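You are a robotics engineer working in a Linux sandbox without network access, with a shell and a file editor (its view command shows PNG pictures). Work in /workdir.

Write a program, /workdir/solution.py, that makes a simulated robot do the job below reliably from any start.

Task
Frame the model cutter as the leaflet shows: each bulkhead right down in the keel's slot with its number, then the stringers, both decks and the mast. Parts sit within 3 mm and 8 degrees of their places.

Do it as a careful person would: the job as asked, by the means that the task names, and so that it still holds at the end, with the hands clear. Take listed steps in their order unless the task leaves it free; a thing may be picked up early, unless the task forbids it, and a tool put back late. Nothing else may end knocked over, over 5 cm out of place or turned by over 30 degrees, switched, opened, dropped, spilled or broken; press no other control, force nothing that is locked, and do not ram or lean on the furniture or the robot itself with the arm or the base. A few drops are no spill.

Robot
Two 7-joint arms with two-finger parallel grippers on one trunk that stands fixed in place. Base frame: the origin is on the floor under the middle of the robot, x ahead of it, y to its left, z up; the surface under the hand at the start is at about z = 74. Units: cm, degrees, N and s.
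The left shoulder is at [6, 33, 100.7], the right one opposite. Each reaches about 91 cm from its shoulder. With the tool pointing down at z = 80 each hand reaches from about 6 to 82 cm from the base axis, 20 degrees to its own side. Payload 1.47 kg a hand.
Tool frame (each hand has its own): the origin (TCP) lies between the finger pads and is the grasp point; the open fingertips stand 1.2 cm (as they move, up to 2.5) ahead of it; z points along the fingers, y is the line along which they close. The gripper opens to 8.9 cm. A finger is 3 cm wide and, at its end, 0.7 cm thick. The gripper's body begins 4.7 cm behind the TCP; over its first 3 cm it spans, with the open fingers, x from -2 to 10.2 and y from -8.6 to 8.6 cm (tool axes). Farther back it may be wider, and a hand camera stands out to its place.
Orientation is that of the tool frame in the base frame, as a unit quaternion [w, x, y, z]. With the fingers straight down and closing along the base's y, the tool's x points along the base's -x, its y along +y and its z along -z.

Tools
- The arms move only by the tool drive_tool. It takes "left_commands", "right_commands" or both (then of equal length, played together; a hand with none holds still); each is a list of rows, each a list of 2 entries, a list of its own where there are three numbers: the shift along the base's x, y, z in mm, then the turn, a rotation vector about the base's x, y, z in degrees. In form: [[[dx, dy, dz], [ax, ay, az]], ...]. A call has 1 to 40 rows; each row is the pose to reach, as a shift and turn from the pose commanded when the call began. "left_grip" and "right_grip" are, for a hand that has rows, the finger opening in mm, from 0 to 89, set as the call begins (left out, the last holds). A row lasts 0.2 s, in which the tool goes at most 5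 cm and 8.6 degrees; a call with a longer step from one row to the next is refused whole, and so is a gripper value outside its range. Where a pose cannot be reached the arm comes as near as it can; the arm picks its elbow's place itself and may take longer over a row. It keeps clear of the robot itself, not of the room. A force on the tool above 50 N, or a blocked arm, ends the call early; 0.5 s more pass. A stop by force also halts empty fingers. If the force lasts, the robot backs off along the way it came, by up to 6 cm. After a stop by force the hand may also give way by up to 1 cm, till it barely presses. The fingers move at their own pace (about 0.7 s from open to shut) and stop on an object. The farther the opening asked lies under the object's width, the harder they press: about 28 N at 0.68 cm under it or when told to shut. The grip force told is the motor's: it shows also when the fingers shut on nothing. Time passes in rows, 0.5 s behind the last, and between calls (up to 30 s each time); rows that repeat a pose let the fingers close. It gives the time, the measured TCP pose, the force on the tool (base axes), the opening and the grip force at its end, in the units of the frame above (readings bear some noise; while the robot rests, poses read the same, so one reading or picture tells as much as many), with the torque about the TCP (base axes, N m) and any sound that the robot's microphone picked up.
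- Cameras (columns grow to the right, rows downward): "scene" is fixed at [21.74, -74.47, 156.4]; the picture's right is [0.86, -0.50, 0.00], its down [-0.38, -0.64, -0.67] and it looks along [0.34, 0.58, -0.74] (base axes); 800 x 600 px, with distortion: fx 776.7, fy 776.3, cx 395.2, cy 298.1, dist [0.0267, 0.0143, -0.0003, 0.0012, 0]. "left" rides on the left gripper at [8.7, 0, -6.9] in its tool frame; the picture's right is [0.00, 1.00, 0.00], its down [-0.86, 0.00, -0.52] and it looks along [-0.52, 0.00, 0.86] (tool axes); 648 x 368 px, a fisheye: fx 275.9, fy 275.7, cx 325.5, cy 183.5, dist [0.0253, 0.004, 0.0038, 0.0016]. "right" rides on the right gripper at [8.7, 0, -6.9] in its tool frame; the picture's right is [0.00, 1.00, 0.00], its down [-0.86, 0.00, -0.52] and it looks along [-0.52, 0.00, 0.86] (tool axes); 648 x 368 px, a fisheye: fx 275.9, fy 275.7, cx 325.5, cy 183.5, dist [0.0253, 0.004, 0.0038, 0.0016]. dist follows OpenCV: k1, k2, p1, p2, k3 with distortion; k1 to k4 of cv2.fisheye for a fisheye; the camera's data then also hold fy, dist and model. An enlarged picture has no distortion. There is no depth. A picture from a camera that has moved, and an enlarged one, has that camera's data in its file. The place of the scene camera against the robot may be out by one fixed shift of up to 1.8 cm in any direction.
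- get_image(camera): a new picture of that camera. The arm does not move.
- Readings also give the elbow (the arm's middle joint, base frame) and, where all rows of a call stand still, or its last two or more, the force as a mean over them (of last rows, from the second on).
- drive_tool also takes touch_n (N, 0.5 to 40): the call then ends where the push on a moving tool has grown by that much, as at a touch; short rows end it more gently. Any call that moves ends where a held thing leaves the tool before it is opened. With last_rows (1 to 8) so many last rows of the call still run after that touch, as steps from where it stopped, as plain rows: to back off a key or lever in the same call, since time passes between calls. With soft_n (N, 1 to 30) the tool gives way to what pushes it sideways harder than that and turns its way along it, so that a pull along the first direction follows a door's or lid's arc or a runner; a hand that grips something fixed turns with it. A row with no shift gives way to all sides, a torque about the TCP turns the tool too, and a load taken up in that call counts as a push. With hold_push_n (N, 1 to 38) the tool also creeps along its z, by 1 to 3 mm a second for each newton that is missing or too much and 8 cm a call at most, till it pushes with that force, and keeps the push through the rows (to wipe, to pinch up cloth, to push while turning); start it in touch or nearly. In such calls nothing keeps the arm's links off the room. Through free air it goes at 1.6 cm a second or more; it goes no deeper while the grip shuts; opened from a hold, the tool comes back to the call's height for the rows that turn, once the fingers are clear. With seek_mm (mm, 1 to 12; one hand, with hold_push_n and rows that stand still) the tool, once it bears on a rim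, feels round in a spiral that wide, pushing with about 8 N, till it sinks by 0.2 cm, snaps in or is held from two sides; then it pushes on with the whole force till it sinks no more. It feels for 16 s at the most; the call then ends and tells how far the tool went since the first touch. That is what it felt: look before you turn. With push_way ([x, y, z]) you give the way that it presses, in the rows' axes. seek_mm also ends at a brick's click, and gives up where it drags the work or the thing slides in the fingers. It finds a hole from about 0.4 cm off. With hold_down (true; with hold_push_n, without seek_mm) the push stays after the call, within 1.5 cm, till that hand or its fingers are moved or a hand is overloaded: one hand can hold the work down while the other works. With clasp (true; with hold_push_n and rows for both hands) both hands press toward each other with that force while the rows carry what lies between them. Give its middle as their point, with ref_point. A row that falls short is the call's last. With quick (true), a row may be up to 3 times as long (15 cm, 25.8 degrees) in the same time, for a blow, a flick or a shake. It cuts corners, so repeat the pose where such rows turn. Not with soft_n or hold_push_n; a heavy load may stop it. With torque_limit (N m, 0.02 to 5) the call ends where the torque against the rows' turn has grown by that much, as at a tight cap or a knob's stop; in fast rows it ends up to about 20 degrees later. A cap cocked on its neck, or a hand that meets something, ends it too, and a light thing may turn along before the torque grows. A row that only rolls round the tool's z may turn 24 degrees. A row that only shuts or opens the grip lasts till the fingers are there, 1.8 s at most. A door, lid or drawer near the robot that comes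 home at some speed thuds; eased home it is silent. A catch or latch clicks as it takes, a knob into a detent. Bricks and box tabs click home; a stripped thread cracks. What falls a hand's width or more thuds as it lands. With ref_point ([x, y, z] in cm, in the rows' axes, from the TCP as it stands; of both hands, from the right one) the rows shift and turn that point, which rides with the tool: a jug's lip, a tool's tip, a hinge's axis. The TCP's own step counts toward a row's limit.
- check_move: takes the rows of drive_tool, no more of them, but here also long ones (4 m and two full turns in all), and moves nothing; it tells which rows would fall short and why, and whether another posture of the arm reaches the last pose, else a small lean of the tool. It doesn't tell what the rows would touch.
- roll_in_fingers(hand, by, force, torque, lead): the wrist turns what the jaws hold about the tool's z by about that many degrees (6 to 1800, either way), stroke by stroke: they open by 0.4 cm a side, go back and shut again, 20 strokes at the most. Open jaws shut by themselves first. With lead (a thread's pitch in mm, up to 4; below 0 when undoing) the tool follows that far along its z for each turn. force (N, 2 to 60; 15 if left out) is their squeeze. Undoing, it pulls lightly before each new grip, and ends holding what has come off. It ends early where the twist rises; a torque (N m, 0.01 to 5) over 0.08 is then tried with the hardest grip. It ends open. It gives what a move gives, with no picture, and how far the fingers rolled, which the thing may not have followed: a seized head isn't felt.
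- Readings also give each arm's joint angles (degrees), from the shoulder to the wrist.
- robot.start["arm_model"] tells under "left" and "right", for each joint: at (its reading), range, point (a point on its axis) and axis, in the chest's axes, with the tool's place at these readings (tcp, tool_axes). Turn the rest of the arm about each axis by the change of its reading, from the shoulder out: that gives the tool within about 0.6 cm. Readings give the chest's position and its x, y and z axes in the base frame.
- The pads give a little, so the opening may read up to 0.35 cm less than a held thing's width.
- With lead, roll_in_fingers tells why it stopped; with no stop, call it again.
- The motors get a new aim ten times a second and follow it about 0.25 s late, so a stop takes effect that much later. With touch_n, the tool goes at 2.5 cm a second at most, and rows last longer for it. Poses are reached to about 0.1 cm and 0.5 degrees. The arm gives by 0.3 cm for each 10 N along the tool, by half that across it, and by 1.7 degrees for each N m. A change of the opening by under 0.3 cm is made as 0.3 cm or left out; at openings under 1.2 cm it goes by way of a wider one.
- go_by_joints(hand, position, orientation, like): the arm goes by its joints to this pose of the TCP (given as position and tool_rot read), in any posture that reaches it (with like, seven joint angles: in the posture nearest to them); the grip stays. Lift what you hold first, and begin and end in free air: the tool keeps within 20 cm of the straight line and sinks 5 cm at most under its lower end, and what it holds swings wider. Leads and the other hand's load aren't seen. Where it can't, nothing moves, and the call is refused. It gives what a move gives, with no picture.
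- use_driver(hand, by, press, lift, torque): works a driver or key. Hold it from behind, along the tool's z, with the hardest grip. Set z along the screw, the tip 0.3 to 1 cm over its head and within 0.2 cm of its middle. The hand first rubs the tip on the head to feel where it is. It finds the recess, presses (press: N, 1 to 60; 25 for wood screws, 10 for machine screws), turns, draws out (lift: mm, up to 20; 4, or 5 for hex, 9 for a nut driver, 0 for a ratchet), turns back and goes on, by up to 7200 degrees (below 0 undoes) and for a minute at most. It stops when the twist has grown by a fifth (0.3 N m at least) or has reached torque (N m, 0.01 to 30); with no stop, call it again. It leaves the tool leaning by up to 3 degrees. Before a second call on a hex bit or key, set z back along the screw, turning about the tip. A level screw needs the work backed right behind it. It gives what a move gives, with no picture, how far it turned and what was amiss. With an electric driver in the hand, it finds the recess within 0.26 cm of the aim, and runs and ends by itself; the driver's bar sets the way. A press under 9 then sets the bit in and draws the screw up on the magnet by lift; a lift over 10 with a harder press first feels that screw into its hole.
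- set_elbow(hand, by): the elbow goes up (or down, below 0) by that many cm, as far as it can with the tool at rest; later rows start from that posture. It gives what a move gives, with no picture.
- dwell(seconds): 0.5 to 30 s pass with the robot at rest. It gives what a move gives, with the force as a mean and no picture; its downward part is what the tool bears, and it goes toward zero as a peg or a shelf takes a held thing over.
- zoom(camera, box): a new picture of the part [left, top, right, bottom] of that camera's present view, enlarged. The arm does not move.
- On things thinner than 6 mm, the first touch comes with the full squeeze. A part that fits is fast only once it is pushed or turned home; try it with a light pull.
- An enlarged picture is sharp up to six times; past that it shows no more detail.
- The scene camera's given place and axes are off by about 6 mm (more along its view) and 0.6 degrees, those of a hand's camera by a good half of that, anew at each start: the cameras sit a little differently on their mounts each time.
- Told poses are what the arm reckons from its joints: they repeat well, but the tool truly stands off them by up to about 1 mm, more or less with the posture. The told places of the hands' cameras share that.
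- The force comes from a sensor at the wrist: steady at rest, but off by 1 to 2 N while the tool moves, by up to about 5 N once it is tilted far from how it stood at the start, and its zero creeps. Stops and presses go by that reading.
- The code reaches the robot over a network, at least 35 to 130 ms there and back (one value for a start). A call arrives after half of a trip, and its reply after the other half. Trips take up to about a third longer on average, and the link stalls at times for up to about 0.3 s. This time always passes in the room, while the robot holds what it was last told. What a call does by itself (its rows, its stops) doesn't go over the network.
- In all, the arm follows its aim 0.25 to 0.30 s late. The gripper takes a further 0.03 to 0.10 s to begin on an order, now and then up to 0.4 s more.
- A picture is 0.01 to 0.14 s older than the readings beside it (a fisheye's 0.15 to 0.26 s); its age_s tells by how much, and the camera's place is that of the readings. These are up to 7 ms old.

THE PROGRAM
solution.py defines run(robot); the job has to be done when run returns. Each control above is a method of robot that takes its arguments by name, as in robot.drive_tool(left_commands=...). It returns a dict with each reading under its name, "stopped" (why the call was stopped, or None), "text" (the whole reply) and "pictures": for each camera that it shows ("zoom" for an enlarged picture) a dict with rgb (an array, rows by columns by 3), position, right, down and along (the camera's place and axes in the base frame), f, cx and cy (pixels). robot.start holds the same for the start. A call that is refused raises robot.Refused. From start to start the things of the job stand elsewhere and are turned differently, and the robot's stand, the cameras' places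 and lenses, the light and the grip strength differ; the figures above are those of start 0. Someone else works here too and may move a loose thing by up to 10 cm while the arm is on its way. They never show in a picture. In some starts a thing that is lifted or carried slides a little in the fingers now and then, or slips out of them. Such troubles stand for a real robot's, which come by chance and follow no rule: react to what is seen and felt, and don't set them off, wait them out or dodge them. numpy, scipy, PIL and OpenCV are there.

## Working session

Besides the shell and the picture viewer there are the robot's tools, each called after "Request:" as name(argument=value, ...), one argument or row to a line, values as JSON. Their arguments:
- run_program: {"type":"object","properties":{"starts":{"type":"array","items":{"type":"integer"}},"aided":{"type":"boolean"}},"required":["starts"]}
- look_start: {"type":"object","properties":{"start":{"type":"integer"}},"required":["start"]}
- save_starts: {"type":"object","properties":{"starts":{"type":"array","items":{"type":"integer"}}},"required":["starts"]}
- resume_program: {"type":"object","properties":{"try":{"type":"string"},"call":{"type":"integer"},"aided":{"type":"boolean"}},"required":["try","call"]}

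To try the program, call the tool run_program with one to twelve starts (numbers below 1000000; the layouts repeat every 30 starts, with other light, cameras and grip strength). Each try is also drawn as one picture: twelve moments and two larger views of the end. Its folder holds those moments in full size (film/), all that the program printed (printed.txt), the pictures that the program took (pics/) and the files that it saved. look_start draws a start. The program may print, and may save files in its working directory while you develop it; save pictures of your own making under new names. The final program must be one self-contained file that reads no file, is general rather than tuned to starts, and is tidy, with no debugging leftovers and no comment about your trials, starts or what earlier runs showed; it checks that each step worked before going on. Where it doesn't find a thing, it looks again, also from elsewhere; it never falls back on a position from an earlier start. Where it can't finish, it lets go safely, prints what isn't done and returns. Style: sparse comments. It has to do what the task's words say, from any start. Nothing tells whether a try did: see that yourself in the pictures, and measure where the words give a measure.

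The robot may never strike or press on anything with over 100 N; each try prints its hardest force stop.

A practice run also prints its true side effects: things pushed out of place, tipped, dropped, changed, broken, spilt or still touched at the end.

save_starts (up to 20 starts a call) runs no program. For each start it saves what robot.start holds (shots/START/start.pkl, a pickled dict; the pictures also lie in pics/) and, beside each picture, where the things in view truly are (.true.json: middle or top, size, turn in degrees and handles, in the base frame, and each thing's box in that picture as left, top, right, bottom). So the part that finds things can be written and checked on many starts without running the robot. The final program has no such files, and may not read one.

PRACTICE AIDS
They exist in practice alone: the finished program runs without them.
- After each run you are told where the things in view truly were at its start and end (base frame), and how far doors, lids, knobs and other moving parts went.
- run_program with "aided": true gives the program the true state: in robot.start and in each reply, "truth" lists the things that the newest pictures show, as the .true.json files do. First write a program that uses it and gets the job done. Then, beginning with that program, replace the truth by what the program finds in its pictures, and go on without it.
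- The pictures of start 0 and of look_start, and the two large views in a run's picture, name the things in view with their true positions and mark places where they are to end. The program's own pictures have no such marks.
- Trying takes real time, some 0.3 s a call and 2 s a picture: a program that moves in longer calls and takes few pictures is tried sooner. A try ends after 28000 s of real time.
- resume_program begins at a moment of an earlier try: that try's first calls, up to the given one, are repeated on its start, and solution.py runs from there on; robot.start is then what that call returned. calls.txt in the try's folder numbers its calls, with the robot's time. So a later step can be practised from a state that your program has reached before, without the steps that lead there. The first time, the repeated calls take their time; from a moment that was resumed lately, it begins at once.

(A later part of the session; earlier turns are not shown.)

```bash
cd /workdir && cat src/f_bench.py src/g_survey.py src/h_plan.py
```

```text
# ---------------------------------------------------------------- the bench, and moving about over it

CRUISE = TABLE + 17
DETOURS = sorted(itertools.product((0, 3, 7, 12), (0, 4, -4, 9, -9), (0, 7)), key=lambda way: np.abs(way).sum())


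class Bench:
    def __init__(self, robot):
        readings = dict(robot.start)
        self.right, self.left = self.arms = [Arm(robot, side, readings) for side in ("right", "left")]
        self.keel, self.rack = Thing("keel", keel_shape()), Thing("rack", rack_shape())
        self.bulkheads = [bulkhead(number) for number in BULKHEADS]
        self.stringers = [stringer("first stringer"), stringer("second stringer")]
        self.decks = [deck("fore deck", [(-3.7, 0.8), (-1.1, 2.5), (3.7, 3.8)], 1.75, -14.9),
                      deck("aft deck", [(-3.5, 4.4), (1.3, 3.4), (3.5, 2.6)], -1.55, 14.7)]
        self.mast = mast()
        self.parts = self.bulkheads + self.stringers + self.decks + [self.mast]
        self.ground = None

    def other(self, arm):
        return self.left if arm is self.right else self.right

    def nearer_arm(self, point):
        return min(self.arms, key=lambda arm: np.linalg.norm(point - arm.shoulder) - 15 * (arm is self.right))

    def known(self, *but):
        return [thing for thing in [self.keel, self.rack] + self.parts if thing.offset is not None and thing not in but]

    def on(self, holder):
        return [part for part in self.parts if part.holder is holder]

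    def obstacles(self, *but):
        standing = [thing for thing in self.known(*but) if thing.holder not in self.arms]
        return np.concatenate([np.zeros((0, 3))] + [apply(thing.pose, thing.cloud) for thing in standing])

    def scenery(self, arm, *but):
        """All that can hide something from this arm's camera, as one shape."""
        other = self.other(arm)
        return together(self.known(*but)).add(blocks(hand_boxes(other.opening)), other.pose)

    def outline(self, arm):
        """The hand and its load as boxes in the tool frame."""
        loads = [apply(part.offset, part.corners) for part in self.on(arm)]
        return np.concatenate([hand_boxes(arm.opening)] + [[(load.min(0), load.max(0))] for load in loads])

    def overreach(self, points):
        """How far the points go into the room behind the keel, where the leaflets stand."""
        if self.keel.offset is None:
            return -np.inf
        return np.max(points[..., 0] - self.keel.pose[0, 3] - 12 - 0.45 * (points[..., 2] - TABLE))

    def aloft(self, points):
        """Whether the points are over whatever else may stand on the bench."""
        return points[:, 2].min() > CRUISE - 3.5 and self.overreach(points) < 1.5

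    def room(self, arm, pose, points):
        """How far the hand and its load would be, at this pose, from the points and from the other hand."""
        boxes, other = self.outline(arm), self.other(arm)
        return min(clearance(boxes, pose, points), separation(boxes, pose, self.outline(other), other.pose))

    def gates(self, arm, pose, points):
        """Poses in free air with a straight way to this one, and the arm's postures there; the nearest first."""
        corners = apply(pose, box_corners(self.outline(arm)))
        lift, inward = max(CRUISE - corners[:, 2].min(), 0), unit((arm.shoulder - pose[:3, 3]) * (1, 1, 0))
        tight = min(self.room(arm, pose, points) - 0.05, 0.8)
        for up, nearer, back in DETOURS:
            move = (lift + up) * Z + nearer * inward - back * pose[:3, 2]
            move -= max(self.overreach(corners + move) + 0.5, 0) * X
            gate = shift(*move) @ pose
            if self.room(arm, gate, points) > 2:
                angles = arm.angles if gap(gate, arm.aim)[0] < 0.1 and pose is arm.aim else arm.chain.posture(gate)
                if angles is not None and all(self.room(arm, shift(*share * move) @ pose, points) >= tight
                                              for share in np.linspace(0.15, 0.9, 6)):
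                    yield gate, angles

    def route(self, arm, goal):
        """Two gates with a free swing between them."""
        points, corners = self.obstacles(), box_corners(self.outline(arm))
        ends = self.gates(arm, arm.aim, points), self.gates(arm, goal, points)
        starts, stops = [], []
        for count in (1, 3, 12):
            starts += itertools.islice(ends[0], count)
            stops += itertools.islice(ends[1], count)
            for (start, first), (stop, last) in itertools.product(starts, stops):
                path = (arm.chain.forward(first + share * (last - first))[0] for share in np.linspace(0.04, 0.96, 24))
                if all(self.aloft(apply(pose, corners)) and self.room(arm, pose, points) > 1.8 for pose in path):
                    return start, stop, last
        raise NoWay(f"there is no free way for the {arm.side} arm")

    def fly(self, arm, goal):
        distance, angle = gap(arm.aim, goal)
        if distance < 2 and angle < 10:
            stopped = arm.move(goal, touch_n=10)
        else:
            start, stop, angles = self.route(arm, goal)
            stopped = gap(start, arm.aim)[0] > 0.1 and arm.move(start, settle=0)
            stopped = stopped or arm.swing(stop, angles) or arm.move(goal)
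        if stopped or gap(arm.pose, goal)[0] > 0.5:
            note('short', stopped, show(inverse(goal) @ arm.pose), arm.angles)  # dev
            raise Trouble(f"the {arm.side} arm did not get to its goal")

    def travel(self, arm, goal):
        """Takes the hand and its load to the pose, over everything on the bench."""
        try:
            self.fly(arm, goal)
        except NoWay as trouble:
            note('detour', trouble)  # dev
            self.fly(arm, shift(44, np.sign(arm.shoulder[1]) * 22, TABLE + 36) @ downward(180))
            self.fly(arm, goal)

    def park(self, arm):
        rest = shift(38, np.sign(arm.shoulder[1]) * 44, TABLE + 34) @ downward(180)
        if gap(arm.pose, rest)[0] > 2:
            self.travel(arm, rest)

    def take_turn(self, arm):
        if not self.on(self.other(arm)):
            self.park(self.other(arm))

    def viewpoint(self, arm, point, distance, yaws, lean=0):
        """Brings the camera to face the point, with the first of these yaws that the arm can take."""
        self.take_turn(arm)
        if arm.opening < 8.5 and not self.on(arm):
            arm.grip(8.9)
        outward, points = unit((point - arm.shoulder) * (1, 1, 0)), self.obstacles()
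        corners, tries = box_corners(self.outline(arm)), 0
        for tilt, yaw in itertools.product((0, 12, -12, 24, 36), yaws):
            pose = arm.facing(point, distance, turn(np.cross(outward, Z), tilt) @ downward(yaw, lean))
            if tries < 3 and self.aloft(apply(pose, corners)) and self.room(arm, pose, points) > 2 and arm.reaches(pose):
                try:
                    self.travel(arm, pose)
                    return True
                except Trouble as trouble:
                    note('viewpoint', trouble)  # dev
                    tries += 1
        return False


# ---------------------------------------------------------------- finding things

AREA = ((18, 88), (-58, 32))
SPOTS = [(52, -14), (40, -14), (54, -40), (40, -38), (70, -40), (52, 14), (40, 12), (68, 14), (64, -14)]
SOCKET = shift(19, 4.8, 0.8)


def nearest_first(spots, point):
    return [tuple(point[:2])] + sorted(spots, key=lambda spot: np.hypot(*(spot - point[:2])))


def squared(part, pose):
    """The pose without the slight tilt that a fit leaves in a part which lies flat."""
    if len(part.symmetries) > 4:
        pose = pose @ turn(Z, heading(pose[2]))
    axes = np.r_[pose[:3, :3].T, -pose[:3, :3].T]
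    upright = axes[axes[:, 2].argmax()]
    return about(apply(pose, part.middle), swivel(upright, Z)) @ pose if angle_between(upright, Z) < 2 else pose


class Surveyor(Bench):
    def body(self, arm, thing):
        """The thing with all that stands on it, in its own frame, and the rest of the bench."""
        riders = self.on(thing)
        shape = Shape().add(thing.shape)
        for part in riders:
            shape.add(part.shape, part.offset, edges=thing is self.rack)
        return shape, self.scenery(arm, thing, *riders)

    def spot(self, arm, view, thing):
        """Searches a wide picture for a thing that stands on the table.

        Gives whether it was found and, if not, perhaps a place worth a closer look.
        """
        shape, others = self.body(arm, thing)
        corners, loose = thing.corners, (0.5, 0.5, 0.3, 0.5, 0.5, 3)
        ends = [corners[side * corners[:, 0] > 0.8 * np.max(side * corners[:, 0])] for side in (-1, 1)]
        moves = lattice(spread(1.2, 0.3), spread(0.9, 0.3), 0, 0, 0, (-2, 0, 2))
        taken, found = self.obstacles(thing, *self.on(thing)), []
        for score, pose in sweep(view, thing.shape, shift(z=TABLE), AREA, others):
            if score > 0.3 and clearance(np.array([[thing.middle] * 2]), pose, taken) > 0.8:
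                if self.on(thing) and pose[:3, 0] @ thing.pose[:3, 0] < 0:
                    pose = pose @ turn(Z, 180)
                pose = fit([view], shape, nearby(view, shape, pose, moves, others, 1)[0], loose, others, (4, 2))
                share = support([view], shape, pose, others)[0]
                note(' spot', thing.name, score, share, show(pose))  # dev
                if share > 0.35:
                    found.append((score if thing is self.rack else share, pose))
        for _, pose in sorted(found, key=first_item, reverse=True)[:1 if thing is self.rack else 2]:
            if min(view.shows(apply(pose, end)).mean() for end in ends) < 0.6:
                return False, pose[:3, 3]
            small = np.ptp(view.project(apply(pose, corners)), axis=0).max() < 220
            views = [arm.look(apply(pose, corners)) if small else view]
            pose = fit(views, shape, pose, loose, others)
            if support(views, shape, pose, others, 1.2)[0] > (0.45 if thing is self.rack else 0.72):
                thing.put(level(pose))
                return True, None
        return False, None

    def hunt(self, things, near=None):
        """Looks for the things from one place over the bench after another."""
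        spots = SPOTS if near is None else nearest_first(SPOTS, near)
        queue = [(spot, yaws, True) for yaws in ((180,), (90, -90)) for spot in spots]
        while queue:
            spot, yaws, planned = queue.pop(0)
            point = vec(spot[0], spot[1], TABLE)
            arm = self.nearer_arm(point)
            if self.viewpoint(arm, point, 40 if 180 in yaws else 33, yaws, -25):
                view = arm.look()
                results = [self.spot(arm, view, thing) for thing in things]
                things = [thing for thing, (found, _) in zip(things, results) if not found]
                if not things:
                    return
                queue[:0] = [(hint, yaws, False) for _, hint in results if hint is not None and planned][:1]
        raise Trouble("cannot find the " + " and the ".join(thing.name for thing in things))

    def calibrate(self, arm):
        """Finds how the camera sits on its hand from pictures of the keel taken all round."""
        for _ in range(3):
            ends = apply(self.keel.pose, [(-11, 0, 4), (11, 0, 4)])
            point = min(ends, key=lambda end: np.linalg.norm(end - arm.shoulder))
            bearing = heading(point - arm.shoulder) + 180
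            found = []
            for yaw in (bearing - 135, bearing - 45, bearing + 45, bearing + 135):
                if self.viewpoint(arm, point, 27, (yaw, yaw + 20, yaw - 20)):
                    view, (shape, others) = arm.look(around(point, 10)), self.body(arm, self.keel)
                    moves = lattice(spread(1.6, 0.1), spread(1.6, 0.1), (-0.5, 0, 0.5), 0, 0, 0)
                    share, pose = match(view, shape, level(self.keel.pose), moves, (1, 1, 1, 1, 1, 2), others)
                    if share > 0.6:
                        found.append((view, pose))
            if len(found) >= 3:
                mount, pose, miss = hand_eye(found, self.keel.shape, level(self.keel.pose))
                note('calibrate', arm.side, len(found), miss)  # dev
                if miss < 0.15:
                    arm.mount[:] = mount
                    return self.keel.put(pose)
            self.hunt([self.keel], self.keel.centre)
        raise Trouble(f"the {arm.side} camera's pictures of the keel do not agree")

    def read_rack(self):
        """Tells by their outlines which bulkhead stands where, and at which end the mast is."""
        stands = [shift(x, y, 0.8) for x in (-11.8, 0, 11.8) for y in (-4.8, 0, 4.8)]
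        scores, poses, masts = np.zeros((9, 9)), {}, []
        for column, yaw in enumerate((180, None, 0)):
            point = apply(self.rack.pose @ stands[3 * column + 1], (0 if yaw is None else 2 - yaw / 45, 0, 4))
            arm, across = self.nearer_arm(point), heading(self.rack.pose[:3, 1])
            if not self.viewpoint(arm, point, 28, sorted((across, across + 180), key=lambda yaw: -abs(wrap(yaw)))):
                return False
            view, rack = arm.look(around(point, 10)), together([self.rack])
            moves, freedom = lattice(spread(1.5, 0.1), spread(1.2, 0.1), 0, 0, 0, 0), (0.3, 0.3, 0.05, 0.5, 0.5, 2)
            for k, (j, part) in itertools.product(range(3 * column, 3 * column + 3), enumerate(self.bulkheads)):
                guess = self.rack.pose @ stands[k] @ shift(z=BULKHEADS[j + 1][1])
                scores[k, j], poses[k, j] = match(view, part.shape, guess, moves, freedom, rack, 1)
            if yaw is not None:
                guess = self.rack.pose @ turn(Z, yaw) @ SOCKET
                masts.append(match(view, self.mast.shape, guess, moves, freedom[:5] + (0,), rack) + (yaw,))
        rows, columns = linear_sum_assignment(-scores)
        share, _, yaw = max(masts, key=first_item)
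        note('rack', scores[rows, columns], columns + 1, share)  # dev
        if min(scores[rows, columns].min(), share) < 0.55:
            return False
        found = [apply(inverse(self.rack.pose), poses[k, j][:3, 3])[:2] for k, j in zip(rows, columns)]
        self.rack.put(self.rack.pose @ overlay([stand[:2, 3] for stand in stands], found) @ turn(Z, yaw))
        for k, j in zip(rows, columns):
            self.bulkheads[j].put(level(poses[k, j], TABLE + 0.8 + BULKHEADS[j + 1][1]), self.rack)
        self.mast.put(self.rack.pose @ SOCKET, self.rack)
        return True

    def survey(self):
        self.hunt([self.keel])
        for arm in (self.left, self.right):
            self.calibrate(arm)
        for aside in (None, 0, 4, -4):
            self.hunt([self.rack], None if aside is None else self.rack.centre + aside)
            if self.read_rack():
                break
        else:
            raise Trouble("cannot tell the bulkheads apart")
        self.hunt(self.stringers + self.decks)
        self.ground = cv2.convexHull(np.float32(self.obstacles()[:, :2]))

    def views_round(self, point, distance, reach, yaws):
        """Pictures of a place from several sides, with the edges of all known things left out."""
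        arm, views = self.nearer_arm(point), []
        for yaw in yaws:
            if self.viewpoint(arm, point, distance, (yaw, yaw + 25, yaw - 25)):
                views.append(arm.look(around(point, reach)))
                views[-1].blank(together(self.known(), edges=True))
        return views

    def search(self, part):
        """Finds a part that may lie any way round, beginning where it was last seen."""
        grid = itertools.product(np.arange(28, 80, 15), np.arange(-48, 30, 15))
        for spot in nearest_first(list(grid), part.last_seen):
            point, others = vec(*spot, TABLE + 3), together(self.known())
            views = self.views_round(point, 32, 12, (180, 60, -60))
            for _, pose in recognise(views, part.shape, part.symmetries, point, others)[:1]:
                note('recognised', part.name, support(views, part.shape, pose, others, 1.5), show(pose))  # dev
                if support(views, part.shape, pose, others, 1.5)[0] < 0.45:
                    continue
                close = self.views_round(apply(pose, part.middle), 27, 1 + np.ptp(part.corners) / 2, (120, 0, -120))
                pose = fit(close or views, part.shape, pose, (0.3, 0.3, 0.3, 4, 4, 4), others, (10, 5, 3, 2))
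                note('confirmed', support(close or views, part.shape, pose, others, 1.5), show(pose))  # dev
                if support(close or views, part.shape, pose, others, 1.5)[0] > 0.45:
                    return part.put(squared(part, pose))
        raise Trouble(f"cannot find the {part.name}")


# ---------------------------------------------------------------- choosing grips

HOVER = 8.0
GAPE = 1.3
RELEASE = 0.8
MEETINGS = [(44, 4), (44, -12), (54, 4)]


def tilt(pose):
    return angle_between(pose[:3, 2], -Z)


def closing_boxes(width, gape):
    return np.r_[hand_boxes(width), hand_boxes(min(width + gape, 8.9))]


class Plan:
    """The ways in which a part can get to its place, from where it lies or from the hand that has it."""

    def __init__(self, bench, part):
        self.bench, self.part, self.points = bench, part, bench.obstacles(part)
        filled = [apply(other.offset, other.middle) for other in bench.on(bench.keel) if other is not part]
        self.places = [seat @ symmetry for seat in part.seats for symmetry in part.symmetries
                       if all(np.linalg.norm(apply(seat, part.middle) - middle) > 1 for middle in filled)]
        self.margin = 0.02 if part.holder in bench.arms else 0.08
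        for name in ("can_take", "drop", "finishers"):
            setattr(self, name, functools.lru_cache(None)(getattr(self, name)))

    def strain(self, arm, pose):
        """How awkward a pose is: leaning, far back, with the camera outward, or on the other arm's side."""
        position = pose[:3, 3]
        outward = pose[:3, 0] @ unit(position - self.bench.keel.pose[:3, 3] + 10 * X)
        return (tilt(pose) / 20 + 0.4 * outward + max(self.bench.overreach(position) + 3, 0) / 2
                + 0.5 * (arm is not self.bench.nearer_arm(position)))

    def free(self, boxes, pose, margin, beyond=0.0):
        corners = apply(pose, box_corners(boxes))
        return (corners[:, 2].min() > TABLE + margin and self.bench.overreach(corners) < beyond
                and clearance(boxes, pose, self.points) > margin)

    def can_take(self, arm, grip):
        pose, beyond = self.part.pose @ grip.tool, max(self.bench.overreach(self.part.centre) + 2.5, 0)
        return (self.free(closing_boxes(grip.width, GAPE), pose @ shift(z=-0.25), 0.1, beyond)
                and self.free(hand_boxes(8.9), pose @ shift(z=-HOVER), 0.5, beyond)
                and arm.reaches(pose, pose @ shift(z=-HOVER), shift(z=HOVER) @ pose))

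    def drop(self, arm, grip, k):
        """How far over the k-th place the fingers have to let go; None if that is too far or out of reach."""
        pose, boxes = self.bench.keel.pose @ self.places[k] @ grip.tool, closing_boxes(grip.width, RELEASE)

        def free(height):
            return self.free(boxes, shift(z=height) @ pose, self.margin)

        if not (all(free(self.part.slack + up) for up in (0, 2, 4)) and arm.reaches(pose, shift(z=HOVER) @ pose)):
            return None
        heights = np.r_[np.arange(self.part.slack, 0, -0.1), 0]
        return min(itertools.takewhile(free, heights))

    def endings(self, arm, grip):
        """The places at which this grip has the hand fairly upright, each with its cost."""
        poses = [(self.bench.keel.pose @ place @ grip.tool, k) for k, place in enumerate(self.places)]
        return [(self.strain(arm, pose), k) for pose, k in poses if tilt(pose) < 62]

    def landing(self, arm, grip):
        """The best place for a part held like this and the height to let go at, or None."""
        for _, k in sorted(self.endings(arm, grip)):
            if self.drop(arm, grip, k) is not None:
                return self.places[k], self.drop(arm, grip, k)
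        return None

    def finishers(self, arm):
        """The best grips with which this arm can fit the part."""
        ways = [(grip.cost + min(ends)[0], grip) for grip in self.part.grips if (ends := self.endings(arm, grip))]
        return list(itertools.islice((grip for _, grip in sorted(ways, key=first_item) if self.landing(arm, grip)), 40))

    def first_grip(self):
        """The arm and the grip to pick the part up with, or None. One that needs no handover comes first."""
        takes = [(grip.cost + self.strain(arm, pose), arm, grip) for grip in self.part.grips for arm in self.bench.arms
                 if tilt(pose := self.part.pose @ grip.tool) < 62]
        direct = [(cost + more, arm, grip, k) for cost, arm, grip in takes for more, k in self.endings(arm, grip)]
        for _, arm, grip, k in sorted(direct, key=first_item):
            if self.can_take(arm, grip) and self.drop(arm, grip, k) is not None:
                return arm, grip
        ways = (way for _, *way in sorted(takes, key=first_item) if self.can_take(*way))
        ways = list(itertools.islice(ways, 24))
        for hops, (arm, grip) in itertools.product((1, 2), ways):
            if self.handover(arm, grip, hops):
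                return arm, grip
        return ways[0] if ways else None

    def handover(self, giver, held, hops):
        """The other hand's grip and a pose of the part for passing it on, if that many handovers lead to its place."""
        taker = self.bench.other(giver)
        grips = self.finishers(taker) if hops == 1 else sorted(self.part.grips, key=lambda grip: grip.cost)
        giving = closing_boxes(held.width, GAPE)
        for grip in grips:
            if (separation(giving, held.tool, closing_boxes(grip.width, GAPE), grip.tool) > 0.35
                    and separation(giving, held.tool, hand_boxes(8.9), grip.tool @ shift(z=-HOVER)) > 1
                    and (hops == 1 or self.handover(taker, grip, 1))):
                meeting = self.meeting({giver: held, taker: grip})
                if meeting is not None:
                    return grip, meeting
        return None

    def meeting(self, grips):
        """A pose of the part in free air at which each arm can have its grip, or None."""
        right, left = (apply(grips[arm].tool, -20 * Z) for arm in self.bench.arms)
        facing, ways = swivel(left - right, Y) @ shift(*-self.part.middle), []
        for roll, yaw in itertools.product(range(0, 360, 30), (0, 25, -25)):
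            pose = turn(Z, yaw) @ turn(Y, roll) @ facing
            tilts = [tilt(pose @ grip.tool) for grip in grips.values()]
            if max(tilts) < 100:
                ways += [(sum(tilts) / 30 + abs(yaw) / 40 + height / 6 + k, shift(*spot, TABLE + height) @ pose)
                         for k, spot in enumerate(MEETINGS) for height in (17, 23, 30)]
        load, hand = np.array([(self.part.corners.min(0), self.part.corners.max(0))]), hand_boxes(8.9)
        for _, pose in sorted(ways, key=first_item)[:80]:
            tools = [(arm, pose @ grip.tool, pose @ grip.tool @ shift(z=-HOVER)) for arm, grip in grips.items()]
            if (self.free(load, pose, 2.5) and all(self.free(hand, tool, 2.5) for _, tool, _ in tools)
                    and all(self.bench.aloft(apply(tool, box_corners(hand))) for _, tool, _ in tools)
                    and all(arm.reaches(*poses) for arm, *poses in tools)):
                return pose
        return None
```

```bash
cd /workdir && cat src/i_build.py; cat dev/rec.py dev/full.py dev/sub.py dev/sm.py dev/sv.py
```

```text
# ---------------------------------------------------------------- building

NUDGES = np.r_[[(0, 0)], circle(0, 0, 0.15, 4), circle(0, 0, 0.28, 6)]


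class Builder(Surveyor):
    def refit(self, arm, view, thing, play):
        """The support for the keel or the rack within `play` of where it was, and its pose in this picture."""
        shape, others = self.body(arm, thing)
        moves = lattice(spread(play, 0.1), spread(play, 0.1), 0, 0, 0, 0)
        return match(view, shape, level(thing.pose), moves, (0.3, 0.3, 0.05, 0.1, 0.1, 1), others)

    def locate(self, arm, part):
        """Corrects the pose of a part that should be in front of the open hand; tells whether it is there."""
        view = arm.look(part.centre + 1.2 * (apply(part.pose, part.corners) - part.centre))
        frame = turned(shift(*part.centre), arm.pose) if part.holder in self.arms else shift(*part.centre)
        play, offset = 0.4 if part.in_doubt else 1, inverse(frame) @ part.pose
        moves = lattice(spread(play, 0.1), spread(play, 0.1), 0, 0, 0, (0,) if part.in_doubt else (-3, 0, 3))
        share, frame = settle(view, Shape().add(part.shape, offset), frame, moves, (0.3, 0.3, 0.03, 0.3, 0.3, 2),
                              self.scenery(arm, part))
        note('locate', part.name, share, show(inverse(part.pose) @ frame @ offset))  # dev
        if part.holder is self.rack: s, p = self.refit(arm, view, self.rack, 0.6); note('  rack', s, show(inverse(self.rack.pose) @ p))  # dev
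        LOG[-1].update(part=frame @ offset, name=part.name)  # dev
        if share > 0.5:
            part.put(frame @ offset, part.holder)
        return share > 0.5

    def grasp(self, arm, part, grip):
        """Closes the hand on the part, from HOVER in front of it. It backs out again if that does not work."""
        goal, gape = part.pose @ grip.tool, min(grip.width + GAPE, 8.9)
        stopped = arm.move(goal @ shift(z=-3), settle=0, opening=gape, touch_n=5)
        if not stopped and arm.move(goal @ shift(z=0.1), pace=0.2, touch_n=4):
            stopped = (inverse(goal) @ arm.pose)[2, 3] < -0.6
            arm.move(arm.aim @ shift(z=min(tip_length(gape) - tip_length(grip.width), 0) - 0.04), pace=0.2)
        stopped = stopped or arm.grip(0)
        error = inverse(arm.pose) @ goal
        note('grasp', stopped, grip.width, arm.opening, show(error), arm.force)  # dev
        if stopped or not max(0.15, grip.width - 0.4) < arm.opening < grip.width + 0.25:
            arm.grip(gape)
            arm.move(goal @ shift(z=-HOVER), pace=1)
            grip.cost += 2
            return False
        part.holder, part.offset = arm, shift(error[0, 3], 0, error[2, 3]) @ inverse(grip.tool)
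        part.gripped, part.measured, part.attempts = part.offset, False, 0
        return True

    def pick(self, part, arm, grip):
        self.take_turn(arm)
        self.travel(arm, part.pose @ grip.tool @ shift(z=-HOVER))
        arm.grip(8.9)
        if not (self.locate(arm, part) and self.grasp(arm, part, grip)):
            part.lose()
            raise Trouble(f"the {part.name} is not as it was")
        stopped = arm.move(shift(z=HOVER) @ arm.aim, pace=0.7, settle=0)
        if stopped:
            raise Trouble(f"the {part.name} was not lifted: {stopped}")

    def steady(self, arm, view, part):
        """Refits a held part in its own hand's picture; tells whether it is still held as it was."""
        if not arm.holding:
            raise Trouble(f"the {part.name} has slipped out")
        held, down, freedom = Shape().add(part.shape, part.gripped), -arm.pose[2, :3], (0.05, 0.05, 0.1, 0.3, 1, 0.3)
        tool = nearby(view, held, arm.pose, lattice(0, spread(0.2, 0.02), 0, 0, 0, 0), count=1)[0]
        slides = [np.r_[slide * down + x * X, 0, 0, 0] for slide in np.arange(-0.3, 2.5, 0.04) for x in spread(0.2, 0.05)]
        share, tool = settle(view, held, tool, slides, freedom)
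        note('held', part.name, share, show(inverse(arm.pose) @ tool))  # dev
        LOG[-1].update(part=tool @ part.gripped, name=part.name)  # dev
        if share < 0.45 or gap(tool, arm.pose)[0] > 0.2:
            return False
        part.put(tool @ part.gripped, arm)
        return True

    def measure(self, arm, part):
        """Finds how a part lies in the fingers, with the other hand's camera looking at it from the side."""
        helper, hand = self.other(arm), blocks(hand_boxes(arm.opening))

        def merit(yaw):
            eye = (helper.facing(part.centre, 28, downward(yaw, 22)) @ helper.eye)[:3, 3]
            shown = ~hand.hides(apply(part.offset, part.cloud[::5]), apply(inverse(arm.pose), eye))
            ray = unit(part.centre - eye)
            return shown.mean() * (0.3 + abs(ray @ arm.pose[:3, 1])) + 0.3 * ray @ unit(part.centre - helper.shoulder)

        yaws = sorted(heading(arm.pose[:3, 1]) + np.arange(0, 360, 30), key=merit, reverse=True)
        for choice in (yaws[:4], yaws[2:7]):
            if not self.viewpoint(helper, part.centre, 28, choice, 22):
                continue
            own, side = (hand.look(around(part.centre - 2 * Z, 4 + np.ptp(part.corners) / 2)) for hand in (arm, helper))
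            if not arm.holding:
                raise Trouble(f"the {part.name} has slipped out")
            (first, ours), (second, theirs) = self.refit(arm, own, self.keel, 0.4), self.refit(helper, side, self.keel, 0.4)
            if min(first, second) > 0.6:
                self.keel.put(ours)
                side.told = ours @ inverse(theirs) @ side.told
            side.screen = self.scenery(helper, part).add(side.screen)
            pads = arm.pose @ shift(z=tip_length(arm.opening) - 1)
            held, found = Shape().add(part.shape, inverse(pads) @ arm.pose @ part.gripped), []
            for angle in sorted(spread(48, 3), key=abs):
                pose = pads @ turn(Y, angle)
                moves = lattice(spread(1.2, 0.15), 0, spread(1.8, 0.15), 0, 0, 0) + np.r_[-pose[2, :3] * (1, 0, 1), 0, 0, 0]
                pose = fit([side], held, nearby(side, held, pose, moves, count=1)[0], (0.3, 0.05, 0.3, 1, 3, 1))
                found.append((evidence([side], held, pose, None), pose))
            poses = [fit([own, side], held, pose, (0.3, 0.1, 0.3, 1, 2, 1))
                     for _, pose in sorted(found, key=first_item, reverse=True)[:4]]
            pose = max(poses, key=lambda pose: evidence([own, side], held, pose, None))
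            note('measure', part.name, first, second, show(inverse(ours) @ theirs), support([own], held, pose), support([side], held, pose), show(inverse(pads) @ pose))  # dev
            LOG[-1].update(part=pose @ inverse(pads) @ arm.pose @ part.gripped, name=part.name, told=side.told)  # dev
            LOG[-2].update(part=LOG[-1]['part'], name=part.name)  # dev
            if support([side], held, pose, None, 1.5)[0] > 0.5:
                part.put(pose @ inverse(pads) @ arm.pose @ part.gripped, arm)
                part.gripped, part.in_doubt, part.measured = part.offset, False, True
                return
        part.in_doubt = False
        raise Trouble(f"cannot see how the {part.name} lies in the fingers")

    def hand_over(self, part, giver, grip, meeting):
        taker = self.other(giver)
        self.park(taker)
        self.travel(giver, meeting @ inverse(part.offset))
        if not self.steady(giver, giver.look(apply(part.pose, part.corners)), part) and not part.measured:
            return self.measure(giver, part)
        part.in_doubt = True
        self.travel(taker, part.pose @ grip.tool @ shift(z=-HOVER))
        taker.grip(8.9)
        if not giver.holding:
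            raise Trouble(f"the {part.name} has slipped out")
        if not (self.locate(taker, part) and self.grasp(taker, part, grip)):
            return self.measure(giver, part)
        giver.grip(giver.opening + GAPE)
        giver.move(giver.aim @ shift(z=-HOVER), pace=0.7)
        return None

    def sight(self, arm, part, place):
        """Finds the keel and the held part in one picture; tells whether the part is still held as it was."""
        view = arm.look(np.r_[apply(part.pose, part.corners), around((self.keel.pose @ place)[:3, 3], 5)])
        steady = self.steady(arm, view, part)
        share, keel = self.refit(arm, view, self.keel, 0.6)
        note('  keel', share, show(inverse(self.keel.pose) @ keel))  # dev
        LOG[-1].update(keel=keel)  # dev
        if share < 0.6:
            self.hunt([self.keel], self.keel.centre)
            raise Trouble("the keel was not where it had been")
        self.keel.put(keel)
        return steady

    def insert(self, part, arm, place, drop):
        def over(up, nudge=(0, 0)):
            return shift(*nudge, up) @ self.keel.pose @ place @ inverse(part.offset)

        def height():
            return part.centre[2] - apply(self.keel.pose @ place, part.middle)[2]

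        def back_off():
            arm.move(shift(z=HOVER - height()) @ arm.aim, pace=0.7)
            return self.measure(arm, part)

        self.take_turn(arm)
        self.travel(arm, over(HOVER))
        trusted = part.measured and not part.in_doubt
        if not (self.sight(arm, part, place) or trusted) or part.in_doubt:
            return self.measure(arm, part)
        if arm.move(over(part.mouth + 1), touch_n=5) or not (self.sight(arm, part, place) or trusted):
            return back_off()
        for nudge in NUDGES if trusted else NUDGES[:1]:
            arm.move(over(min(height() + 0.4, part.mouth + 0.6), nudge), pace=0.3, settle=1)
            stopped = arm.move(over(drop or -0.6, nudge), pace=0.13, touch_n=8)
            note('  push', nudge, drop, show(inverse(self.keel.pose @ place) @ part.pose), arm.force, bool(stopped))  # dev
            if height() < drop + 0.25 or not arm.holding:
                break
        else:
            return back_off()
        arm.grip(max(arm.opening + RELEASE, 1.25))
        part.put(self.keel.pose @ place, self.keel)
        arm.move(arm.aim @ shift(z=2 - HOVER), pace=0.7)
        if drop:
            self.press(arm, part)
        arm.grip(8.9)
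        if not self.seated(arm, arm.look(apply(part.pose, 1.3 * part.corners)), part):
            part.lose()
            raise Trouble(f"the {part.name} does not show in its place")
        return None

    def press(self, arm, part):
        """Pushes a bulkhead right down with the shut fingers."""
        top = part.pose @ shift(z=part.corners[:, 2].max() + tip_length(0))
        pose = min((top @ downward(yaw) for yaw in (0, 180)), key=lambda pose: gap(pose, arm.aim)[1])
        if gap(pose, arm.aim)[1] < 35 and arm.reaches(pose, shift(z=5) @ pose):
            arm.move(shift(z=2.5) @ pose, opening=0, touch_n=5)
            arm.move(shift(z=-0.4) @ pose, pace=0.25, touch_n=5)
            note('  press', show(inverse(pose) @ arm.pose))  # dev
            arm.move(shift(z=4) @ pose)

    def seated(self, arm, view, part):
        """Whether the picture shows the part in its place."""
        place = self.refit(arm, view, self.keel, 0.3)[1] @ part.offset
        moves = lattice(spread(0.6, 0.05), spread(0.1, 0.05), spread(0.8, 0.1), 0, 0, 0)
        share, pose = settle(view, part.shape, place, moves, (0.05, 0.05, 0.05, 0.5, 0.5, 1), self.scenery(arm, part))
        distance, angle = gap(place, pose)
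        note('SEATED', part.name, share, show(inverse(place) @ pose))  # dev
        LOG[-1].update(part=pose, name=part.name)  # dev
        return share > 0.55 and distance < 0.25 and angle < 4

    def set_down(self, part, arm):
        """Lays a held part as flat as it will go on the barest place among the kit."""
        points, corners = self.obstacles(), box_corners(self.outline(arm))
        spots = [spot for spot in itertools.product(*[np.arange(*ends, 2.0) for ends in AREA])
                 if cv2.pointPolygonTest(self.ground, spot, True) > 2]
        bareness = cKDTree(points[:, :2]).query(spots)[0]
        ways = []
        for k, yaw, lean in itertools.product(np.argsort(-bareness)[:40], range(0, 360, 45), LEANS):
            pose = downward(yaw, lean)
            centre, low = apply(pose @ part.offset, part.middle), apply(pose, corners)[:, 2].min()
            ways.append((centre[2] - low - bareness[k], shift(*(spots[k] - centre[:2]), TABLE - low) @ pose))
        self.take_turn(arm)
        for _, pose in sorted(ways, key=first_item):
            if (self.room(arm, pose, points) > 1 and self.overreach(apply(pose, corners)) < 0
                    and arm.reaches(pose, shift(z=HOVER) @ pose)):
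                self.travel(arm, shift(z=HOVER) @ pose)
                arm.move(shift(z=-1) @ pose, touch_n=3)
                arm.grip(arm.opening + 2)
                part.lose()
                return arm.move(shift(z=HOVER) @ arm.aim)
        raise Trouble(f"there is no room to set the {part.name} down")

    def advance(self, part):
        """Takes the next step that the part needs."""
        if part.offset is None:
            self.search(part)
            part.in_doubt = True
            for place in Plan(self, part).places:
                distance, angle = gap(self.keel.pose @ place, part.pose)
                if distance < 0.25 and angle < (25 if part is self.mast else 4):
                    part.put(self.keel.pose @ place, self.keel)
            return None
        plan, arm = Plan(self, part), part.holder
        if arm not in self.arms:
            way = plan.first_grip()
            if way is None:
                part.lose()
                raise Trouble(f"no hand can take the {part.name}")
            note('PICK', part.name, way[0].side, way[1].cost, way[1].width, show(way[1].tool), tilt(part.pose @ way[1].tool))  # dev
            return self.pick(part, *way)
        held = Grip(inverse(part.offset), arm.opening)
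        part.attempts += 1
        if part.attempts <= 6:
            if way := plan.landing(arm, held):
                return self.insert(part, arm, *way)
            if way := plan.handover(arm, held, 1) or plan.handover(arm, held, 2):
                note('PASS', part.name, way[0].cost, way[0].width, show(way[0].tool), show(way[1]))  # dev
                return self.hand_over(part, arm, *way)
        note('SET DOWN', part.name, part.attempts)  # dev
        return self.set_down(part, arm)

    def regroup(self):
        """After a mishap: notes a part that is gone and gets the hands into free air."""
        for arm in self.arms:
            for part in self.on(arm):
                if not arm.holding:
                    part.lose()
            if clearance(self.outline(arm), arm.pose, self.obstacles()) < 1.5 or arm.pose[2, 3] < TABLE + 7:
                arm.move(shift(z=HOVER - 2) @ arm.aim, pace=0.7, touch_n=10)

    def fit_part(self, part):
        mishaps = []
        for _ in range(30):
            if part.holder is self.keel or any(mishaps.count(mishap) > 3 for mishap in mishaps):
                break
            try:
                self.advance(part)
            except Trouble as trouble:
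                print(trouble)
                note('TROUBLE', trouble)  # dev
                mishaps.append(str(trouble))
                self.regroup()
        if part.holder in self.arms:
            self.set_down(part, part.holder)

    def review(self, parts):
        """Looks along the keel from both sides. A part that does not show in its place has to be found anew."""
        unseen = [part for part in parts if part.holder is self.keel]
        along = heading(self.keel.pose[:3, 0])
        for yaw, x in itertools.product((along + 60, along + 240), (-13, 0, 13)):
            near = [part for part in unseen if abs(part.offset[0, 3] - x) < 6.5]
            point = apply(self.keel.pose, (x, 0, 8))
            arm = self.nearer_arm(point)
            if near and self.viewpoint(arm, point, 27, (yaw, yaw + 60, yaw - 30, yaw + 90)):
                view = arm.look(around(point, 10))
                unseen = [part for part in unseen if part not in near or not self.seated(arm, view, part)]
        for part in unseen:
            print(f"the {part.name} does not show in its place")
            part.lose()

    def build(self):
        self.survey()
        on_top = []
        for stage in (self.bulkheads, self.stringers, self.decks, [self.mast]):
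            due = stage if stage is self.bulkheads else on_top + stage
            for _ in range(4):
                for part in due:
                    self.fit_part(part)
                self.review(due)
                if all(part.holder is self.keel for part in due):
                    break
            else:
                raise Trouble("a part cannot be fitted")
            on_top = [part for part in due if part not in self.bulkheads]

    def stand_clear(self, arm):
        """Lets go of what the hand still holds, gently, and takes the hand away."""
        for part in self.on(arm):
            arm.move(shift(z=TABLE - arm.pose[2, 3]) @ arm.aim, touch_n=3)
            arm.grip(arm.opening + 2)
            part.lose()
        self.regroup()
        self.park(arm)


def run(robot):
    builder = Builder(robot)
    WORLD.append(builder)  # dev
    for step in [builder.build] + [functools.partial(builder.stand_clear, arm) for arm in builder.arms]:
        try:
            step()
        except Trouble as trouble:
            print(f"giving up: {trouble}")
    missing = [part.name for part in builder.parts if part.holder is not builder.keel]
    print("not done: " + ", ".join(missing) if missing else "the cutter is framed")


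import pickle as _pk, time as _time, sys as _sys, traceback as _tb
LOG=[]; WORLD=[]
_look=Arm.look
def _rec(self,points=None,tag=None):
    v=_look(self,points)
    f=_sys._getframe(1)
    while f.f_code.co_name.startswith('<'): f=f.f_back
    b=WORLD[0]; o=b.other(self)
    LOG.append(dict(tag=tag or f.f_code.co_name,hand=self.side,pic=v.picture,told=v.told,mount=self.mount.copy(),tool=self.pose,opening=self.opening,time=self.readings['time'],truth=self.readings.get('truth'),
        world={t.name:(t.pose,getattr(t.holder,'name',getattr(t.holder,'side',None))) for t in b.known()},other=(o.pose,o.opening),points=points))
    return v
Arm.look=_rec
def save(): _pk.dump(LOG,open('log.pkl','wb'))
np.set_printoptions(precision=2,suppress=True,linewidth=200,legacy='1.25')
def show(T): return np.r_[T[:3,3],rotvec(T)]
def _fmt(x):
    if isinstance(x,tuple): return '('+' '.join(map(_fmt,x))+')'
    if isinstance(x,np.ndarray): return '['+' '.join(f'{v:.2f}'.rstrip('0').rstrip('.') for v in x.ravel())+']'
    return f'{x:.2f}' if isinstance(x,float) else str(x)
def note(*a):
    open('notes.txt','a').write(f'[{len(LOG)-1} {WORLD[0].right.readings["time"]:.0f}] '+' '.join(map(_fmt,a))[:260]+'\n')
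def with_drops(b,drops,seed):
    """drops: {part name: [modes]}; a mode is lift, way or hover."""
    rng=np.random.default_rng(seed); travel=b.travel; grasp=b.grasp
    def let_go(arm,part,mode):
        note('DROP',part.name,mode,part.centre); arm.grip(arm.opening+1.5); arm.grip(0); raise Trouble('dropped for the test')
    def _grasp(arm,part,grip):
        ok=grasp(arm,part,grip)
        if ok and drops.get(part.name,[0])[:1]==['lift'] and b.other(arm).opening>8:
            drops[part.name].pop(0); arm.move(shift(rng.uniform(-.5,.5),rng.uniform(-.5,.5),0)@shift(z=rng.uniform(5,9))@arm.aim) if not arm.move(shift(z=3)@arm.aim) else 0; let_go(arm,part,'lift')
        return ok
    def _travel(arm,goal):
        for part in b.on(arm):
            if drops.get(part.name):
                mode=drops[part.name].pop(0)
                if mode=='way':
                    s=rng.uniform(.05,.95); a=arm.aim; g=turned(a,turn(s*rotvec(goal@inverse(a)))); g[:3,3]=a[:3,3]+s*(goal-a)[:3,3]
                    g=shift(z=CRUISE-apply(g,box_corners(b.outline(arm)))[:,2].min())@g
                    if arm.reaches(g): goal=g
                travel(arm,goal); let_go(arm,part,mode)
        return travel(arm,goal)
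    b.travel=_travel; b.grasp=_grasp
def dev_run(robot,job):
    b=Builder(robot); WORLD.append(b); t0=_time.process_time()
    try: job(b)
    except Trouble as t: print('GAVE UP',t)
    except Exception: print(_tb.format_exc()[-700:])
    finally: save(); print(len(LOG),'pics',round(_time.process_time()-t0),'s cpu')
_run=run
def run(robot):
    t0=_time.process_time()
    try: _run(robot)
    except Exception: print(_tb.format_exc()[-700:])
    finally: save(); print(len(LOG),'pics',round(_time.process_time()-t0),'s cpu')
def sub(f,a,b):
    f='/workdir/src/'+f if '/' not in f else f
    s=open(f).read(); assert s.count(a)==1,(f,a,s.count(a)); open(f,'w').write(s.replace(a,b))
def between(f,a,b,new):
    f='/workdir/src/'+f if '/' not in f else f
    s=open(f).read(); i=s.index(a); j=s.index(b,i) if b else len(s); open(f,'w').write(s[:i]+new+s[j:])
import sys,re,glob
for d in sorted(glob.glob(f'/workdir/runs/{sys.argv[1]}_start{sys.argv[2] if len(sys.argv)>2 else "*"}')):
    print('==',d[14:]); low={}
    for l in open(d+'/notes.txt'):
        l=l.rstrip(); w=l.split('] ',1)[1].split()
        if w[0] in('spot','calibrate'): continue
        m=re.search(r' (\d\.\d\d) \[([^\]]*)\]$',l)
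        if w[0] in('locate','rack','held','keel','SEATED') and m:
            v=list(map(float,m[2].split())); s=float(m[1]); k=w[0]
            if s>.62 and max(map(abs,v[:3]))<(.2 if k in('held','SEATED') else .35): low[k]=min(low.get(k,1),s); continue
        if w[0]=='rack' and not m: continue
        if w[0]=='PICK' and l.endswith(' 0.00') and float(l.split('[')[-2].split()[-2])<2.1: continue
        if w[0]=='grasp' and w[1]=='None' and abs(float(w[2])-float(w[3]))<.1: continue
        if w[0]=='push':
            v=re.findall(r'\[([^\]]*)\]',l); drop=float(w[3])
            if v[1]=='0 0' and abs(float(v[2].split()[2])-drop)<.15: continue
        if w[0]=='press' and abs(float(w[3])) <.25: continue
        print(l[:170])
    print(low)
exec(open('/workdir/dev/common.py').read())
L=load(sys.argv[1]); cols=int(sys.argv[2]); ims=[]
shapes={f'bulkhead {n}':bulkhead_shape(n) for n in BULKHEADS}
shapes.update({'first stringer':stringer_shape(),'second stringer':stringer_shape(),'mast':mast_shape(),'keel':keel_shape(),'rack':rack_shape(),
 'fore deck':deck_shape([(-3.7, 0.8), (-1.1, 2.5), (3.7, 3.8)], 1.75),'aft deck':deck_shape([(-3.5, 4.4), (1.3, 3.4), (3.5, 2.6)], -1.55)})
for i in sys.argv[3:]:
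    raw=i.endswith('r'); e=L[int(i.rstrip('rk'))]
    im=(255*(e['pic']['rgb']/255)**.7).astype(np.uint8)
    if not raw and 'part' in e: im=draw(view_of(e),shapes[e['name']],e['part'],s=1,im=im)
    if i.endswith('k'): im=draw(view_of(e),shapes['keel'],e['keel'],s=1,im=im)
    cv2.putText(im,i+' '+e['tag'],(5,20),0,.6,(0,255,255),2); ims.append(im)
grid(ims,cols)
```

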